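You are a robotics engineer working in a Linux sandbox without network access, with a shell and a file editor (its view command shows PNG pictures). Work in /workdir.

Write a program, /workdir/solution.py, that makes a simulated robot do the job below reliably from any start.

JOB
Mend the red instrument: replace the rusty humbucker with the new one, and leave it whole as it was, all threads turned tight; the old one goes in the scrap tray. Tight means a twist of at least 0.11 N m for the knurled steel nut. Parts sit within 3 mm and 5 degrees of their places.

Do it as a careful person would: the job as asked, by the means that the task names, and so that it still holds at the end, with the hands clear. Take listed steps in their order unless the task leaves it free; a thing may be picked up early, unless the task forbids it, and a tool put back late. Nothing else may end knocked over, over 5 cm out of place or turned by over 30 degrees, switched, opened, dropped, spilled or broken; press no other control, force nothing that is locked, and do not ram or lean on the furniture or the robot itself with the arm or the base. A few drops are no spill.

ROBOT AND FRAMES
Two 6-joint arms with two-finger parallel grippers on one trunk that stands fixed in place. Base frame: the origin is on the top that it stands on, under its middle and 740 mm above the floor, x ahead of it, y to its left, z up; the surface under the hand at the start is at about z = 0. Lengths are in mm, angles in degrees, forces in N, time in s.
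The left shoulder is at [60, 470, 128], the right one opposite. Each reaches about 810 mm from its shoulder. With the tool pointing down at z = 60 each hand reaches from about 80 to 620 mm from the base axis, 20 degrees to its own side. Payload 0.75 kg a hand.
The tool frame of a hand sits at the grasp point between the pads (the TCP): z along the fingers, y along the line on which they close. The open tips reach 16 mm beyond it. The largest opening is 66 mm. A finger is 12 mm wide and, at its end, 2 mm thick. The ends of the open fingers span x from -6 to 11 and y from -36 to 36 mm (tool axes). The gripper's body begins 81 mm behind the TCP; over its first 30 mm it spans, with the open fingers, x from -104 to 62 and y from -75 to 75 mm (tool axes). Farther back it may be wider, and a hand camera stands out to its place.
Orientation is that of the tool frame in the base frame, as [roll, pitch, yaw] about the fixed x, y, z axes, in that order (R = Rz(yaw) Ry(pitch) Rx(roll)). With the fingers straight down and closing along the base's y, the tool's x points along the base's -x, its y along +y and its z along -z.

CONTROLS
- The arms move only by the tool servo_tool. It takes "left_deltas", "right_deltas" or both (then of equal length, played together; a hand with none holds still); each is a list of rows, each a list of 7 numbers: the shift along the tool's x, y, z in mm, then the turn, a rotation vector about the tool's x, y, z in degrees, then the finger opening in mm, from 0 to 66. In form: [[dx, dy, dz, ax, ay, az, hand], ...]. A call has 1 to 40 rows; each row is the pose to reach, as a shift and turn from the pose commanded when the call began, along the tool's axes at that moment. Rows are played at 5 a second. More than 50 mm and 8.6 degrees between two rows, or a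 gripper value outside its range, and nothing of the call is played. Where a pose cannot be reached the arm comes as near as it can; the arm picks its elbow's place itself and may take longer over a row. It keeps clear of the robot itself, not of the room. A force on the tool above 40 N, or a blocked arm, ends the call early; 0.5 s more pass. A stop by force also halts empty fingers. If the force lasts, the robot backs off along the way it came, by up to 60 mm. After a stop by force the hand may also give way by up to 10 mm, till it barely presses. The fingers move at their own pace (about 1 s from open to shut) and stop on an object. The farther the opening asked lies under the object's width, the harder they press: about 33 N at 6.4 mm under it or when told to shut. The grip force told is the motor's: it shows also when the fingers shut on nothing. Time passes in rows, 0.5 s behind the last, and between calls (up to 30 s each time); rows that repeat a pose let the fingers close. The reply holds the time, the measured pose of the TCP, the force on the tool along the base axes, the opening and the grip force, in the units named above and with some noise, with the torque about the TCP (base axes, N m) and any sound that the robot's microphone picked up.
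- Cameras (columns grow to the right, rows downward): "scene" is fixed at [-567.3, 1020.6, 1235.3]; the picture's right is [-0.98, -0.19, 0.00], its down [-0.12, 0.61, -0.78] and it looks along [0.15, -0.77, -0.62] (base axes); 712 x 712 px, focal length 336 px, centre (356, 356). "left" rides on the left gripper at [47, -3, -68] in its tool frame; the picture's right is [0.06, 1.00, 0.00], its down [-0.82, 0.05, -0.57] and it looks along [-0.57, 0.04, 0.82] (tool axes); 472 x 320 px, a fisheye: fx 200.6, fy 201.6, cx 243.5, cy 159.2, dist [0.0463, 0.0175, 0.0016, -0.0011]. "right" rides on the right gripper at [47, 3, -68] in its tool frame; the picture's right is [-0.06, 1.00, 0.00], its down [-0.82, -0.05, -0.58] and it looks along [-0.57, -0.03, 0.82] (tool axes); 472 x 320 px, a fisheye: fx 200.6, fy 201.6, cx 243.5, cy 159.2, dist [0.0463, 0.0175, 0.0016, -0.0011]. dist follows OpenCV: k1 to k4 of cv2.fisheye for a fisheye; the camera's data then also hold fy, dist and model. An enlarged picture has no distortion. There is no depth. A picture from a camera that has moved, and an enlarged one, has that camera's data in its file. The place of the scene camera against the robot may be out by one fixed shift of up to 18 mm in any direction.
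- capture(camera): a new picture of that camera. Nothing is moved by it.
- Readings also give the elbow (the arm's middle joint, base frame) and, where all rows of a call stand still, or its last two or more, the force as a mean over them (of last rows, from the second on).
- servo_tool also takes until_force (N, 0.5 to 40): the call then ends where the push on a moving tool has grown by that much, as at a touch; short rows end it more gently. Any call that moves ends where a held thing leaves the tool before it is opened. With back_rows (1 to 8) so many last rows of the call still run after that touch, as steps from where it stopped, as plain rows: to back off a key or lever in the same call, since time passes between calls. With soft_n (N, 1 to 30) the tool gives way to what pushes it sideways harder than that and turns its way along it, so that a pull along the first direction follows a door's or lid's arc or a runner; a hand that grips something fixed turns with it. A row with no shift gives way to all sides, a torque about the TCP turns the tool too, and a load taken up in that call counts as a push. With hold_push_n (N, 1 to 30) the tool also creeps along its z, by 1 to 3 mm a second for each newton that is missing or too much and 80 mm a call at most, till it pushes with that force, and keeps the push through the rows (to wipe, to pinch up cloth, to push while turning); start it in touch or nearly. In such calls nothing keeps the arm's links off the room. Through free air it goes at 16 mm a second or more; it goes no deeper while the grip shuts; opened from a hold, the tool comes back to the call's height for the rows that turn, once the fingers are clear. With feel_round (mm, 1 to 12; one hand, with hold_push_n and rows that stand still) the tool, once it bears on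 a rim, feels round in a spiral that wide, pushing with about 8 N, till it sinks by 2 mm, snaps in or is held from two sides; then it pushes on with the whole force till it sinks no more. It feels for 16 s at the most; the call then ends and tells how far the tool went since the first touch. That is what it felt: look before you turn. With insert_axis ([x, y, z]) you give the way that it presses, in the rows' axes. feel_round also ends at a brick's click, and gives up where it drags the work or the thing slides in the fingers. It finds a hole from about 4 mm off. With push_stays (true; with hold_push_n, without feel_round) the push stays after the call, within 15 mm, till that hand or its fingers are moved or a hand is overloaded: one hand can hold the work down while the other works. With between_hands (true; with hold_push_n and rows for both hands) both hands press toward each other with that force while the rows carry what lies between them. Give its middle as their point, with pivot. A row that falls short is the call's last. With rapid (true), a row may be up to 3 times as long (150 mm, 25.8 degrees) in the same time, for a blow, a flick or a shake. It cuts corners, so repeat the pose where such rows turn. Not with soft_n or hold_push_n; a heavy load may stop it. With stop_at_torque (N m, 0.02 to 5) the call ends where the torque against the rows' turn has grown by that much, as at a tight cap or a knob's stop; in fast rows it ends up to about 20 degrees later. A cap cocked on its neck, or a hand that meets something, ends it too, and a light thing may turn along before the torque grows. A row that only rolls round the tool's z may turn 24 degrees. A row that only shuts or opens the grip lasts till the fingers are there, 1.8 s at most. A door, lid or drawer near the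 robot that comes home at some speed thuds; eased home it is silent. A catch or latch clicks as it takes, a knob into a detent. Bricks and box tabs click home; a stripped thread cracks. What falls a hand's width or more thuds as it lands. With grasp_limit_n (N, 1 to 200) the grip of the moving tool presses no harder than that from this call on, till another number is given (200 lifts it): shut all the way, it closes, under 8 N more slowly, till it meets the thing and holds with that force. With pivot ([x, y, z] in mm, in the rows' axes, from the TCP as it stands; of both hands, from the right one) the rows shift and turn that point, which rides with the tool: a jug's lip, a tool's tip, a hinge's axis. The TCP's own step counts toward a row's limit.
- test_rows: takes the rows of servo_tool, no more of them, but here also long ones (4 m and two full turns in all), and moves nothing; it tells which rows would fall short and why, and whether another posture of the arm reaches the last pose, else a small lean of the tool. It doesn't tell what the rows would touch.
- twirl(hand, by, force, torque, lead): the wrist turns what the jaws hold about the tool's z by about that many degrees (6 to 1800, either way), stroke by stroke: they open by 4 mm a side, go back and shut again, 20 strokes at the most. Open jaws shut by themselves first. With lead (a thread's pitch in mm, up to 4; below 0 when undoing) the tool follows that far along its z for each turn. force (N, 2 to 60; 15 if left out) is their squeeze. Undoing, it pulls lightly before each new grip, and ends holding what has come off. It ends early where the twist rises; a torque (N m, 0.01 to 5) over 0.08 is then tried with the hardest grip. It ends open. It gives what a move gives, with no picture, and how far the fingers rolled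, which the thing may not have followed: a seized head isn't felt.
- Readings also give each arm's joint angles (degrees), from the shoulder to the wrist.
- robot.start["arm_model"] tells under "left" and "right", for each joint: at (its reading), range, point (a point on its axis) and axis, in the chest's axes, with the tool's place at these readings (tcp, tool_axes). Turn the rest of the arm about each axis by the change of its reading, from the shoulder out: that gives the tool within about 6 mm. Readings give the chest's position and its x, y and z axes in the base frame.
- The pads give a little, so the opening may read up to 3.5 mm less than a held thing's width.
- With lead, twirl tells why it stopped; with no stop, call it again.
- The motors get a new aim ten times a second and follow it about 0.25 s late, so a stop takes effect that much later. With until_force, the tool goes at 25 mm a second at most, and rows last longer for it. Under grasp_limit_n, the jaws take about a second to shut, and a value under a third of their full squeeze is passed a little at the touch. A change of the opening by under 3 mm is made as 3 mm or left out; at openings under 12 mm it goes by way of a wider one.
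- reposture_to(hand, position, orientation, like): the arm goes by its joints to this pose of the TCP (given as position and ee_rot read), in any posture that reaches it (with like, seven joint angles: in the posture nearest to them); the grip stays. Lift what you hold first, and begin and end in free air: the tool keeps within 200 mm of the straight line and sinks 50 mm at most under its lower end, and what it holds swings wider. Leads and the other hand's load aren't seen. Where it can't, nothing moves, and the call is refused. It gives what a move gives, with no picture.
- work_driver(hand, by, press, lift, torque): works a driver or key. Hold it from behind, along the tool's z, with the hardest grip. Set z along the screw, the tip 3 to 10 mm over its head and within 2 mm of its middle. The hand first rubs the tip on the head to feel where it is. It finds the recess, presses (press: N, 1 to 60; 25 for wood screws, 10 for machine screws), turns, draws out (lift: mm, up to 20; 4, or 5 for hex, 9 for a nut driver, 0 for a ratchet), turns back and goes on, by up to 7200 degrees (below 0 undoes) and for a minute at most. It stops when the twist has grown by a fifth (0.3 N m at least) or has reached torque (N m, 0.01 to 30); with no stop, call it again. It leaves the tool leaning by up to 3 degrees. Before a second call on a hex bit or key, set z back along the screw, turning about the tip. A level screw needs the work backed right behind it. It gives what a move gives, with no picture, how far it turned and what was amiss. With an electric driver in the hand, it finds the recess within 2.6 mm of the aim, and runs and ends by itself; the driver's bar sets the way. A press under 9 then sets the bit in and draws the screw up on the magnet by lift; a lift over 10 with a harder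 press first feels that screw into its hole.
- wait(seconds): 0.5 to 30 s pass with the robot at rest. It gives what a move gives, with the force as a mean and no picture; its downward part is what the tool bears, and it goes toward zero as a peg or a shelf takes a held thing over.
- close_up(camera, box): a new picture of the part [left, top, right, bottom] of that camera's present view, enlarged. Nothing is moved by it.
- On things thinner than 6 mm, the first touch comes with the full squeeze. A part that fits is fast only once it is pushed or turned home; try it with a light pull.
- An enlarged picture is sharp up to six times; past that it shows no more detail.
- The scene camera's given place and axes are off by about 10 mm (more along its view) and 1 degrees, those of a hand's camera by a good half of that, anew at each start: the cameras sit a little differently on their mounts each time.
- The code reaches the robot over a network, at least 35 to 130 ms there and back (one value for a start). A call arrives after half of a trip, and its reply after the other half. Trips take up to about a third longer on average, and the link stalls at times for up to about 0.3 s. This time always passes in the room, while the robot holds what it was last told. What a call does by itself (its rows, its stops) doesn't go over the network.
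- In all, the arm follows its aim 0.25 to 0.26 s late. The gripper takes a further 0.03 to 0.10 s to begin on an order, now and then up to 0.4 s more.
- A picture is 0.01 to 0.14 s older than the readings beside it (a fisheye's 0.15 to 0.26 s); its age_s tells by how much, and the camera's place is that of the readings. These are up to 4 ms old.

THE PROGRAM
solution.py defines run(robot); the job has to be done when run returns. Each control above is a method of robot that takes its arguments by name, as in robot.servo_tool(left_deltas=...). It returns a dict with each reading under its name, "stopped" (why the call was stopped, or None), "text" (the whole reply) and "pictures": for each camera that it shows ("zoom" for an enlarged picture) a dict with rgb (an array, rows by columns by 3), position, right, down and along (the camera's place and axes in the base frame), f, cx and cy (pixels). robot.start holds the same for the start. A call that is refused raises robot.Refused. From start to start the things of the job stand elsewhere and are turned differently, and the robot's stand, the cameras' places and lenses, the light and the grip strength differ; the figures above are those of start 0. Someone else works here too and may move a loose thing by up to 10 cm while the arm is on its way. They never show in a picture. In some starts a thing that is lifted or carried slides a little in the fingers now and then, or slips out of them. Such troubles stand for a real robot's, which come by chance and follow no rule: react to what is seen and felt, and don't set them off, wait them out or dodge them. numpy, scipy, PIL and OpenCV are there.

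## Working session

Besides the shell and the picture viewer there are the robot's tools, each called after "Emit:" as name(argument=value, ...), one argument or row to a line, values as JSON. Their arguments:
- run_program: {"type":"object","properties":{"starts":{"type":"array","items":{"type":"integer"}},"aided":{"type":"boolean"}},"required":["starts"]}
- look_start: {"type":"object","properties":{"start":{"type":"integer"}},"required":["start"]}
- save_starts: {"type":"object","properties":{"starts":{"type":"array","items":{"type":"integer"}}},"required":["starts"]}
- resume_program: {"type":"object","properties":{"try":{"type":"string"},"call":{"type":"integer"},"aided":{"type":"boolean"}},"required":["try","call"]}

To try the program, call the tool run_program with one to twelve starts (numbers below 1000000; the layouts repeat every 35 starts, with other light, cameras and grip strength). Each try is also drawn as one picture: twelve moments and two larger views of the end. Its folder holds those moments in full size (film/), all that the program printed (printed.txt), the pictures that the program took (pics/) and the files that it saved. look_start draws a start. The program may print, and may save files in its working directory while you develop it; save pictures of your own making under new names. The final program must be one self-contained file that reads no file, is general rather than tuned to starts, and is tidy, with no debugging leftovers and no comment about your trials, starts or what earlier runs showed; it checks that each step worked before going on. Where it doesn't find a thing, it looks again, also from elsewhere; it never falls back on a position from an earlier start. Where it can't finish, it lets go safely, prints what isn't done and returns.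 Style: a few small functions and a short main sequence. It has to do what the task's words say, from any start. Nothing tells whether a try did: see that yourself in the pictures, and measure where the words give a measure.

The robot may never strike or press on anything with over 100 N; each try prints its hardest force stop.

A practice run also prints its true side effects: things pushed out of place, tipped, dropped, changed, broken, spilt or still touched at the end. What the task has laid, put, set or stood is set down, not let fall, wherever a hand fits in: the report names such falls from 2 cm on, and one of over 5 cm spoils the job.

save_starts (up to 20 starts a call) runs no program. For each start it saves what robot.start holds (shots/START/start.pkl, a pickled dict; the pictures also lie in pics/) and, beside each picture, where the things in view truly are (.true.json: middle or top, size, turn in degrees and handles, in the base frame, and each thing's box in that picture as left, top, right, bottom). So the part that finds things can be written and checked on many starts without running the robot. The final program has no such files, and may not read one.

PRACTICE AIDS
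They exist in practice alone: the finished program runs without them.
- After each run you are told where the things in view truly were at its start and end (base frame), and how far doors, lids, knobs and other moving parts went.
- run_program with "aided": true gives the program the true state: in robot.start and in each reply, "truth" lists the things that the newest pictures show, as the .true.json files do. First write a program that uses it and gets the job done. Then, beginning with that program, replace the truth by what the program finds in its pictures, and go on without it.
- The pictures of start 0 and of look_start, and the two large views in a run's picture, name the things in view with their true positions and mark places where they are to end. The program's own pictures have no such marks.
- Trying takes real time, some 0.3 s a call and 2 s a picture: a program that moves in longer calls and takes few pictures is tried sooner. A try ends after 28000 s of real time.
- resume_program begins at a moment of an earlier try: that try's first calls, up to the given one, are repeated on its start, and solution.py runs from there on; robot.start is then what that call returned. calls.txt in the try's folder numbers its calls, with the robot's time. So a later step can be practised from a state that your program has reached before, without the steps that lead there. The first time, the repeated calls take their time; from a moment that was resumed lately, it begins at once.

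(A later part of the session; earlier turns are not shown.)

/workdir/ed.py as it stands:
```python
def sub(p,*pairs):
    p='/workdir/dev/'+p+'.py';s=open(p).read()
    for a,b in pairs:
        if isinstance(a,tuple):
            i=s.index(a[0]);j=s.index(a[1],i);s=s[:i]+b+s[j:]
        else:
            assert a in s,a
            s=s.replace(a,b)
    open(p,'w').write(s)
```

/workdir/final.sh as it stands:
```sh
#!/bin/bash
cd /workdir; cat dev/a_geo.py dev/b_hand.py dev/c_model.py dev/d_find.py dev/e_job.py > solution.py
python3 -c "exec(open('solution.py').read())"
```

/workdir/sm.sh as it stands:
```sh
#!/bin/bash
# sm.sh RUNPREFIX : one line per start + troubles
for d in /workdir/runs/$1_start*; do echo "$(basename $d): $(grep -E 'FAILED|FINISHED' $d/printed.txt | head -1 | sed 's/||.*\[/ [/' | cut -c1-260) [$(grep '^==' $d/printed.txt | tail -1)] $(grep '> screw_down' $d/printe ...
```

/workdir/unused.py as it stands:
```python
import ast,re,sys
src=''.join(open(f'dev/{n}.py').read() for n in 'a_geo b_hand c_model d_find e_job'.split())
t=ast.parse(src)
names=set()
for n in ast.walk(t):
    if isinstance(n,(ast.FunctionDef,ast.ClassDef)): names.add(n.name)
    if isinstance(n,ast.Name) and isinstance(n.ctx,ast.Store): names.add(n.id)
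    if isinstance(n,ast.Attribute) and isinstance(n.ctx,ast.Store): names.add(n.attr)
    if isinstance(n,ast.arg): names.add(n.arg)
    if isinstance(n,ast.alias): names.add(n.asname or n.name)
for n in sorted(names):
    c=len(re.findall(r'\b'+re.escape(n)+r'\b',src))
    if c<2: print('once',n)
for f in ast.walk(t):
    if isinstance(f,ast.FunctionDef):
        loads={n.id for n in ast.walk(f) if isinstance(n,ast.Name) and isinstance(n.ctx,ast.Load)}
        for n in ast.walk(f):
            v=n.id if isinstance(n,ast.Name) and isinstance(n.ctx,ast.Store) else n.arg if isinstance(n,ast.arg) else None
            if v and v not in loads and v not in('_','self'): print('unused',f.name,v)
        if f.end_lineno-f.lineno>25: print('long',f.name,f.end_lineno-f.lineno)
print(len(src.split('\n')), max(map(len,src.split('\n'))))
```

Emit:
run_program(
  starts=[186,178,181,183,185,188],
  aided=false,
)

```text
start 186: the program ran to its end; ended at 985 s after 712 calls; force stops 0; side effects: none; picture: runs/084_start186/film.png
truly, at the start (base frame, mm): new humbucker middle [215.0, -429.0, 14.0], turned 29.0 degrees; scratch plate middle [349.0, 17.0, 58.0], turned -90.0 degrees; knurled steel nut middle [277.0, 65.0, 56.0], turned -90.0 degrees; knurled steel nut middle [270.0, 15.0, 56.0], turned -90.0 degrees; knurled steel nut middle [266.0, -33.0, 56.0], turned -90.0 degrees; dome knob middle [277.0, 65.0, 71.0], turned -90.0 degrees; dome knob middle [270.0, 15.0, 71.0], turned -90.0 degrees; rusty humbucker middle [366.0, -13.0, 50.0], turned -90.0 degrees; scrap tray top [499.0, -393.0, 4.0], turned -92.0 degrees; bass tuner middle [204.0, 440.0, 28.0], turned -88.0 degrees; bass neck middle [415.0, 566.0, 13.0], turned -90.0 degrees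; bass tuner middle [201.0, 555.0, 28.0], turned -94.0 degrees; bass tuner middle [202.0, 325.0, 28.0], turned -92.0 degrees; bass tuner middle [204.0, 670.0, 28.0], turned -87.0 degrees; scrap tray middle [499.0, -393.0, 15.0], turned -92.0 degrees
truly, at the end (base frame, mm): new humbucker middle [366.0, -13.0, 50.0], turned 90.0 degrees; scratch plate middle [348.0, 17.0, 58.0], turned -90.0 degrees; knurled steel nut middle [203.0, 207.0, 4.0], turned -72.0 degrees; knurled steel nut middle [226.0, 129.0, 4.0], turned -25.0 degrees; knurled steel nut middle [187.0, 162.0, 4.0], turned -74.0 degrees; dome knob middle [243.0, 178.0, 9.0], turned -91.0 degrees; dome knob middle [289.0, 175.0, 9.0], turned -92.0 degrees; rusty humbucker middle [494.0, -389.0, 18.0], turned 179.0 degrees; scrap tray top [499.0, -393.0, 4.0], turned -92.0 degrees; leaflet middle [604.0, -25.0, 133.0], turned -89.0 degrees; scrap tray middle [499.0, -393.0, 15.0], turned -92.0 degrees; bass tuner middle [202.0, 325.0, 28.0], turned -92.0 degrees

start 178: the program ran to its end; ended at 922 s after 708 calls; force stops 0; side effects: none; picture: runs/084_start178/film.png
truly, at the start (base frame, mm): new humbucker middle [237.0, -276.0, 14.0], turned 84.0 degrees; scratch plate middle [349.0, 17.0, 58.0], turned -90.0 degrees; knurled steel nut middle [277.0, 65.0, 56.0], turned -90.0 degrees; knurled steel nut middle [270.0, 15.0, 56.0], turned -90.0 degrees; knurled steel nut middle [266.0, -33.0, 56.0], turned -90.0 degrees; dome knob middle [277.0, 65.0, 71.0], turned -90.0 degrees; dome knob middle [270.0, 15.0, 71.0], turned -90.0 degrees; rusty humbucker middle [366.0, -13.0, 50.0], turned -90.0 degrees; scrap tray top [376.0, -360.0, 4.0], turned -89.0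 degrees; scrap tray middle [376.0, -360.0, 15.0], turned -89.0 degrees; leaflet middle [620.0, -173.0, 133.0], turned -87.0 degrees; bass tuner middle [202.0, 325.0, 28.0], turned -92.0 degrees; folded teal t-shirt middle [324.0, -648.0, 31.0], turned -89.0 degrees; folded teal t-shirt middle [327.0, -644.0, 10.0], turned -91.0 degrees
truly, at the end (base frame, mm): new humbucker middle [366.0, -13.0, 50.0], turned 90.0 degrees; scratch plate middle [350.0, 16.0, 58.0], turned -90.0 degrees; knurled steel nut middle [228.0, 133.0, 4.0], turned -118.0 degrees; knurled steel nut middle [301.0, 182.0, 4.0], turned 30.0 degrees; knurled steel nut middle [202.0, 229.0, 4.0], turned -80.0 degrees; dome knob middle [246.0, 175.0, 9.0], turned -90.0 degrees; dome knob middle [200.0, 181.0, 9.0], turned -78.0 degrees; rusty humbucker middle [363.0, -362.0, 18.0], turned 180.0 degrees; scrap tray top [376.0, -360.0, 4.0], turned -89.0 degrees; leaflet middle [620.0, -173.0, 133.0], turned -87.0 degrees; scrap tray middle [376.0, -360.0, 15.0], turned -89.0 degrees; bass tuner middle [202.0, 325.0, 28.0], turned -92.0 degrees

start 181: the program ran to its end; ended at 808 s after 612 calls; force stops 0; side effects: none; picture: runs/084_start181/film.png
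truly, at the start (base frame, mm): new humbucker middle [273.0, -289.0, 14.0], turned 98.0 degrees; scratch plate middle [349.0, 17.0, 58.0], turned -90.0 degrees; knurled steel nut middle [277.0, 65.0, 56.0], turned -90.0 degrees; knurled steel nut middle [270.0, 15.0, 56.0], turned -90.0 degrees; knurled steel nut middle [266.0, -33.0, 56.0], turned -90.0 degrees; dome knob middle [277.0, 65.0, 71.0], turned -90.0 degrees; dome knob middle [270.0, 15.0, 71.0], turned -90.0 degrees; rusty humbucker middle [366.0, -13.0, 50.0], turned -90.0 degrees; scrap tray top [364.0, -426.0, 4.0], turned -88.0 degrees; bass tuner middle [204.0, 440.0, 28.0], turned -88.0 degrees; bass neck middle [415.0, 566.0, 13.0], turned -90.0 degrees; bass tuner middle [201.0, 555.0, 28.0], turned -94.0 degrees; bass tuner middle [202.0, 325.0, 28.0], turned -92.0 degrees; scrap tray middle [364.0, -426.0, 15.0], turned -88.0 degrees; bass tuner middle [204.0, 670.0, 28.0], turned -87.0 degrees; leaflet middle [617.0, -191.0, 133.0], turned -93.0 degrees
truly, at the end (base frame, mm): new humbucker middle [366.0, -13.0, 50.0], turned 90.0 degrees; scratch plate middle [350.0, 16.0, 58.0], turned -90.0 degrees; knurled steel nut middle [199.0, 192.0, 4.0], turned -48.0 degrees; knurled steel nut middle [301.0, 173.0, 4.0], turned -53.0 degrees; knurled steel nut middle [195.0, 242.0, 4.0], turned -57.0 degrees; dome knob middle [248.0, 177.0, 9.0], turned -87.0 degrees; dome knob middle [217.0, 140.0, 9.0], turned -90.0 degrees; rusty humbucker middle [357.0, -424.0, 18.0], turned -178.0 degrees; scrap tray top [364.0, -426.0, 4.0], turned -88.0 degrees; leaflet middle [617.0, -191.0, 133.0], turned -93.0 degrees; scrap tray middle [364.0, -426.0, 15.0], turned -88.0 degrees; bass tuner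 middle [202.0, 325.0, 28.0], turned -92.0 degrees

start 183: the program ran to its end; ended at 912 s after 839 calls; force stops 0; side effects: none; picture: runs/084_start183/film.png
truly, at the start (base frame, mm): new humbucker middle [77.0, -312.0, 14.0], turned -51.0 degrees; scratch plate middle [349.0, 17.0, 58.0], turned -90.0 degrees; knurled steel nut middle [277.0, 65.0, 56.0], turned -90.0 degrees; knurled steel nut middle [270.0, 15.0, 56.0], turned -90.0 degrees; knurled steel nut middle [266.0, -33.0, 56.0], turned -90.0 degrees; dome knob middle [277.0, 65.0, 71.0], turned -90.0 degrees; dome knob middle [270.0, 15.0, 71.0], turned -90.0 degrees; rusty humbucker middle [366.0, -13.0, 50.0], turned -90.0 degrees; scrap tray top [362.0, -382.0, 4.0], turned -111.0 degrees; scrap tray middle [362.0, -382.0, 15.0], turned -111.0 degrees; bass neck middle [415.0, 566.0, 13.0], turned -90.0 degrees; bass tuner middle [204.0, 440.0, 28.0], turned -88.0 degrees; bass tuner middle [201.0, 555.0, 28.0], turned -94.0 degrees; bass tuner middle [202.0, 325.0, 28.0], turned -92.0 degrees; folded teal t-shirt middle [324.0, -648.0, 31.0], turned -89.0 degrees; folded teal t-shirt middle [327.0, -644.0, 10.0], turned -91.0 degrees
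truly, at the end (base frame, mm): new humbucker middle [366.0, -13.0, 50.0], turned -90.0 degrees; scratch plate middle [349.0, 16.0, 58.0], turned -91.0 degrees; dome knob middle [242.0, 184.0, 9.0], turned -94.0 degrees; dome knob middle [226.0, 136.0, 9.0], turned -93.0 degrees; rusty humbucker middle [348.0, -383.0, 18.0], turned 157.0 degrees; scrap tray top [362.0, -382.0, 4.0], turned -111.0 degrees; leaflet middle [622.0, -113.0, 133.0], turned -89.0 degrees; scrap tray middle [362.0, -382.0, 15.0], turned -111.0 degrees; bass tuner middle [202.0, 325.0, 28.0], turned -92.0 degrees

start 185: the program ran to its end; ended at 742 s after 569 calls; force stops 0; side effects: none; picture: runs/084_start185/film.png
truly, at the start (base frame, mm): new humbucker middle [190.0, -351.0, 14.0], turned -70.0 degrees; scratch plate middle [349.0, 17.0, 58.0], turned -90.0 degrees; knurled steel nut middle [277.0, 65.0, 56.0], turned -90.0 degrees; knurled steel nut middle [270.0, 15.0, 56.0], turned -90.0 degrees; knurled steel nut middle [266.0, -33.0, 56.0], turned -90.0 degrees; dome knob middle [277.0, 65.0, 71.0], turned -90.0 degrees; dome knob middle [270.0, 15.0, 71.0], turned -90.0 degrees; rusty humbucker middle [366.0, -13.0, 50.0], turned -90.0 degrees; scrap tray top [377.0, -356.0, 4.0], turned -100.0 degrees; bass neck middle [415.0, 566.0, 13.0], turned -90.0 degrees; scrap tray middle [377.0, -356.0, 15.0], turned -100.0 degrees; bass tuner middle [204.0, 440.0, 28.0], turned -88.0 degrees; bass tuner middle [201.0, 555.0, 28.0], turned -94.0 degrees; bass tuner middle [202.0, 325.0, 28.0], turned -92.0 degrees; leaflet middle [608.0, -133.0, 133.0], turned -89.0 degrees; bass tuner middle [204.0, 670.0, 28.0], turned -87.0 degrees
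truly, at the end (base frame, mm): new humbucker middle [366.0, -13.0, 50.0], turned -90.0 degrees; scratch plate middle [350.0, 16.0, 58.0], turned -90.0 degrees; knurled steel nut middle [198.0, 175.0, 4.0], turned -53.0 degrees; dome knob middle [245.0, 179.0, 9.0], turned -90.0 degrees; dome knob middle [230.0, 130.0, 9.0], turned -82.0 degrees; rusty humbucker middle [364.0, -351.0, 18.0], turned 170.0 degrees; scrap tray top [377.0, -356.0, 4.0], turned -100.0 degrees; leaflet middle [608.0, -133.0, 133.0], turned -89.0 degrees; scrap tray middle [377.0, -356.0, 15.0], turned -100.0 degrees; bass tuner middle [202.0, 325.0, 28.0], turned -92.0 degrees

start 188: the program ran to its end; ended at 796 s after 596 calls; force stops 0; side effects: none; picture: runs/084_start188/film.png
truly, at the start (base frame, mm): new humbucker middle [294.0, -349.0, 14.0], turned 15.0 degrees; scratch plate middle [349.0, 17.0, 58.0], turned -90.0 degrees; knurled steel nut middle [277.0, 65.0, 56.0], turned -90.0 degrees; knurled steel nut middle [270.0, 15.0, 56.0], turned -90.0 degrees; knurled steel nut middle [266.0, -33.0, 56.0], turned -90.0 degrees; dome knob middle [277.0, 65.0, 71.0], turned -90.0 degrees; dome knob middle [270.0, 15.0, 71.0], turned -90.0 degrees; rusty humbucker middle [366.0, -13.0, 50.0], turned -90.0 degrees; scrap tray top [431.0, -416.0, 4.0], turned -88.0 degrees; scrap tray middle [431.0, -416.0, 15.0], turned -88.0 degrees; leaflet middle [597.0, -64.0, 133.0], turned -87.0 degrees; bass tuner middle [202.0, 325.0, 28.0], turned -92.0 degrees
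truly, at the end (base frame, mm): new humbucker middle [365.0, -13.0, 50.0], turned 90.0 degrees; scratch plate middle [349.0, 16.0, 58.0], turned -90.0 degrees; knurled steel nut middle [200.0, 234.0, 4.0], turned -71.0 degrees; dome knob middle [246.0, 180.0, 9.0], turned -92.0 degrees; dome knob middle [216.0, 138.0, 9.0], turned -86.0 degrees; rusty humbucker middle [424.0, -416.0, 18.0], turned -178.0 degrees; scrap tray top [432.0, -416.0, 4.0], turned -88.0 degrees; leaflet middle [597.0, -64.0, 133.0], turned -87.0 degrees; scrap tray middle [432.0, -416.0, 15.0], turned -88.0 degrees; bass tuner middle [202.0, 325.0, 28.0], turned -92.0 degrees
```

```bash
cd /workdir && ./sm.sh 084
```

```text
084_start178: FINISHED [== nut0 call 708]  0 snaps 
 lift DROPPED scratch plate at [434. -7. 122.] c 405
 lift found [369.9 -18.7 -0.1 -0.1 0.2] mid [354. 11. 52.] true []
 new found [ 217.9 -348.5 0.2 -1.9 1.5] mid [ 218. -349. 13.] true []
 refit DROPPED scratch plate at [428. -10. 131.] c 594
 refit found [388.2 106.2 -12.7 32.8 19.4] mid [371. 136. 39.] true []
084_start181: FINISHED [== nut0 call 612]  0 snaps 
 lift DROPPED scratch plate at [432. -4. 87.] c 395
 lift found [367.5 -14.7 -0.2 0.1 0.5] mid [351. 15. 52.] true []
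 refit DROPPED scratch plate at [407. 126. 133.] c 553
 refit found [328.9 173.4 -35.5 -6.7 12.4] mid [321. 194. 23.] true []
084_start183: FINISHED [== nut0 call 839]  0 snaps 
 lift DROPPED scratch plate at [425. -5. 103.] c 403
 lift found [357.5 -17.3 0.6 -0.4 0.1] mid [342. 12. 53.] true []
 new  new humbucker is not where it was
 new found [ 9.5 -310.4 -5.4 34.6 2.2] mid [ 9. -311. 8.] true []
 refit DROPPED scratch plate at [402. 100. 132.] c 761
 refit found [340.8 125.2 -18.3 10.5 21.2] mid [333. 166. 28.] true []
084_start185: FINISHED [== nut0 call 569]  0 snaps 
 lift DROPPED scratch plate at [424. 16. 130.] c 385
 lift found [362.6 -21.1 0.8 -0.6 0.4] mid [347. 8. 53.] true []
 new  new humbucker is not where it was
 new found [ 153. -283.3 -0.8 17.8 0.5] mid [ 153. -283. 12.] true []
 refit DROPPED scratch plate at [398. 149. 134.] c 520
 refit found [330.9 194.3 -29.5 -1.5 19.5] mid [318. 205. 30.] true []
084_start186: FINISHED [== nut0 call 712]  0 snaps 
 lift DROPPED scratch plate at [412. 80. 137.] c 406
 lift found [383. 98.3 -29.1 28.2 19.1] mid [369. 128. 23.] true []
 lift found [377.5 92.9 -27.4 30.6 19.3] mid [363. 122. 26.] true []
 refit DROPPED scratch plate at [407. 79. 132.] c 648
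 refit found [337.1 136.3 -17.9 13. 20.3] mid [327. 176. 29.] true []
084_start188: FINISHED [== nut0 call 596]  0 snaps 
 lift DROPPED scratch plate at [430. 4. 109.] c 408
 lift found [365.6 -7.9 -1.3 0.2 0.8] mid [349. 22. 50.] true []
 refit DROPPED scratch plate at [398. 159. 133.] c 552
 refit found [323.5 193.2 -36.5 -3.6 14.7] mid [313. 210. 22.] true []
```

```bash
cd /workdir && ls -d runs/*_start159; for d in runs/*_start159; do grep -v '^$' $d/printed.txt | tail -5 | cut -c1-250; tail -2 $d/calls.txt | cut -c1-200; done
```

```text
runs/067_start159
runs/069_start159
runs/072_start159
                                                       ~~~~~^^^^^^^^^
  File "solution.py", line 1724, in extra
    return ' | '.join(l for l in reply['text'].split('\n') if not l.startswith(("stops so far", 'left_', 'right_', 'chest', 'time_s', 'left joints', 'right joints')))
                                 ~~~~~^^^^^^^^
KeyError: 'text'
   fit new_model #[54] share 1.00 ev 7.5 d [-0.08  0.04 -0.  ] [ 0.11  0.26 -0.1 ]
 > search new humbucker [ 187.1 -297.8    2.3 -226.8    0.2] mid [ 187. -298.   15.] true []
== pull0 call 101
FINISHED
. . . . . 
100 97.7 s close_up
101 98.2 s close_up
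  l travel [300. 260. 220.] miss [-0.6  1.3 -4.1] [0.6 0.2 0. ] gap 29.7 c1194 
 > tune left sag [-0.09 -0.71 -0.36  0.13 -0.03 -0.03] friction [0.09 0.62 0.36 0.16 0.23 0.14]
  l travel [300. 260. 220.] miss [-0.2  0.1  2.1] [-0.1 -0.4 -0.1] gap 29.7 c1200 
FINISHED
. . . . . 
1199 1534.0 s servo_tool
1200 1535.2 s servo_tool
```

```bash
cd /workdir && ls runs/054_start111 runs/055_start111 2>/dev/null; ls runs | wc -l; for d in runs/05[4-9]_* runs/06* runs/07* runs/08*; do [ -f $d/printed.txt ] && awk -v D=$d '/^== /{t=$2} t=="scrap" && /^Trying|^Beginning|> search|DROPPED/{print D, $0}' $d/printed.txt; done | grep -v '^runs/07[3-9]\|^runs/08[0-2]' | sed 's/  */ /g' | cut -c1-170 | head -50
```

```text
runs/054_start111:
calls.txt
check.pkl
film
film.png
log.pkl
moves.pkl
pics
printed.txt
solution.py

runs/055_start111:
calls.txt
check.pkl
film
film.png
log.pkl
moves.pkl
pics
printed.txt
solution.py
233
runs/054_start111 Trying again: the rusty humbucker slipped out of the fingers
runs/054_start111 > search rusty humbucker [367.5 -16.6 35.5 -0.5 0.9] mid [368. -17. 48.] true []
runs/054_start111 Trying again: the rusty humbucker slipped out of the fingers
runs/054_start111 > search rusty humbucker [ 378.2 -433.2 -0.8 -89.5 0.6] mid [ 378. -433. 12.] true []
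runs/054_start111 Trying again: the rusty humbucker lies out of the right hand's reach
runs/054_start111 > search rusty humbucker [ 378.4 -433.5 -0.9 -89.5 0.9] mid [ 378. -433. 12.] true []
runs/054_start111 Trying again: the rusty humbucker lies out of the right hand's reach
runs/054_start111 > search rusty humbucker [ 378.5 -433.2 -0.7 -89.5 0.6] mid [ 378. -433. 12.] true []
runs/054_start111 Trying again: the rusty humbucker lies out of the right hand's reach
runs/054_start111 > search rusty humbucker [ 378.1 -433.3 -0.7 -89.3 0.6] mid [ 378. -433. 12.] true []
runs/054_start111 Trying again: the rusty humbucker lies out of the right hand's reach
runs/054_start111 Beginning the step again: the right hand does not get hold of the rusty humbucker
runs/054_start111 Trying again: the rusty humbucker lies out of the right hand's reach
runs/054_start111 > search rusty humbucker [ 378.4 -433.2 -0.8 -89.6 0.5] mid [ 378. -433. 12.] true []
runs/054_start111 Trying again: the rusty humbucker lies out of the right hand's reach
runs/054_start111 > search rusty humbucker [ 378.3 -432.9 -0.4 -89.5 0.2] mid [ 378. -433. 13.] true []
runs/054_start111 Trying again: the rusty humbucker lies out of the right hand's reach
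runs/054_start111 > search rusty humbucker [ 378.6 -433. -0.4 -89.1 0.9] mid [ 378. -433. 13.] true []
runs/054_start111 Trying again: the rusty humbucker lies out of the right hand's reach
runs/054_start111 > search rusty humbucker [ 378.7 -432.9 -0.6 -89.4 0.4] mid [ 379. -433. 12.] true []
runs/054_start111 Trying again: the rusty humbucker lies out of the right hand's reach
runs/054_start111 > search rusty humbucker [ 378.7 -432.9 -0.7 -269.4 0.6] mid [ 379. -433. 12.] true []
runs/054_start111 Trying again: the rusty humbucker lies out of the right hand's reach
runs/054_start111 Beginning the step again: the right hand does not get hold of the rusty humbucker
runs/054_start111 Trying again: the rusty humbucker lies out of the right hand's reach
runs/054_start111 > search rusty humbucker [ 378.7 -433.1 -0.4 -269.2 0.6] mid [ 379. -433. 13.] true []
runs/054_start111 Trying again: the rusty humbucker lies out of the right hand's reach
runs/054_start111 > search rusty humbucker [ 372.3 -424.2 -1. -269. 0.6] mid [ 372. -424. 12.] true []
runs/054_start111 Trying again: the rusty humbucker lies out of the right hand's reach
runs/054_start111 > search rusty humbucker [ 372.5 -423.9 -1.2 -269.1 0.6] mid [ 372. -424. 12.] true []
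runs/054_start111 Trying again: the rusty humbucker lies out of the right hand's reach
runs/054_start111 > search rusty humbucker [ 372.5 -423.1 -2.1 -269. 0.8] mid [ 372. -423. 11.] true []
runs/054_start111 Trying again: the rusty humbucker lies out of the right hand's reach
runs/054_start111 > search rusty humbucker [ 372.8 -423.2 -2.3 -269.2 0.7] mid [ 373. -423. 11.] true []
runs/054_start111 Trying again: the rusty humbucker lies out of the right hand's reach
runs/054_start111 Beginning the step again: the right hand does not get hold of the rusty humbucker
runs/054_start111 Trying again: the rusty humbucker lies out of the right hand's reach
runs/054_start111 > search rusty humbucker [ 372.6 -423.6 -1.7 -269.1 0.5] mid [ 373. -424. 11.] true []
runs/054_start111 Trying again: the rusty humbucker lies out of the right hand's reach
runs/054_start111 > search rusty humbucker [ 372.6 -423.5 -1.7 -269.1 0.7] mid [ 373. -424. 11.] true []
runs/054_start111 Trying again: the rusty humbucker lies out of the right hand's reach
runs/054_start111 > search rusty humbucker [ 372.6 -423.4 -1.9 -269.1 0.7] mid [ 373. -424. 11.] true []
runs/054_start111 Trying again: the rusty humbucker lies out of the right hand's reach
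runs/054_start111 > search rusty humbucker [ 372.6 -423.5 -1.8 -269.1 0.7] mid [ 373. -424. 11.] true []
runs/054_start111 Trying again: the rusty humbucker lies out of the right hand's reach
runs/054_start111 > search rusty humbucker [ 372.8 -423.5 -1.9 -269.1 0.6] mid [ 373. -424. 11.] true []
runs/054_start111 Trying again: the rusty humbucker lies out of the right hand's reach
runs/057_start142 Trying again: the rusty humbucker slipped out of the fingers
runs/057_start142 > search rusty humbucker [369.3 -2.9 35.9 0.6 0.4] mid [369. -3. 49.] true []
runs/066_start149 Trying again: the rusty humbucker cannot be set down there
```

```bash
cd /workdir && cat > /tmp/e.py <<'E'
from ed import sub
sub('e_job',
('''        except (Failed, robot.Refused) as trouble:
            for hand''','''        except Exception as trouble:                # whatever it is, the hands must not stay on the work
            for hand'''))
E
PYTHONPATH=. python3 /tmp/e.py && ./final.sh && python3 unused.py; rm -rf dev_085; cp -r dev dev_085; wc -l solution.py; grep -n 'print(\|open(\|truth\|pickle' solution.py
```

```text
long fit 27
unused any_tone b
unused fingers_model eye
unused plate_model view
unused body_model eye
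unused body_model view
unused posts_model eye
unused posts_model view
unused new_model view
unused rusty_model view
unused nut_model view
unused knob_model view
unused tray_model view
long scrap_rusty 26
1735 120
1734 solution.py
875:    def footprint(self):
1310:                print("Trying again:", trouble)
1709:            print("Beginning the step again:", trouble)
1732:            print(f"Stopped: {trouble}. Not done:", "; ".join(name for name, *_ in STEPS[k:]))
1734:    print("The humbucker is replaced and the instrument is whole again.")
```

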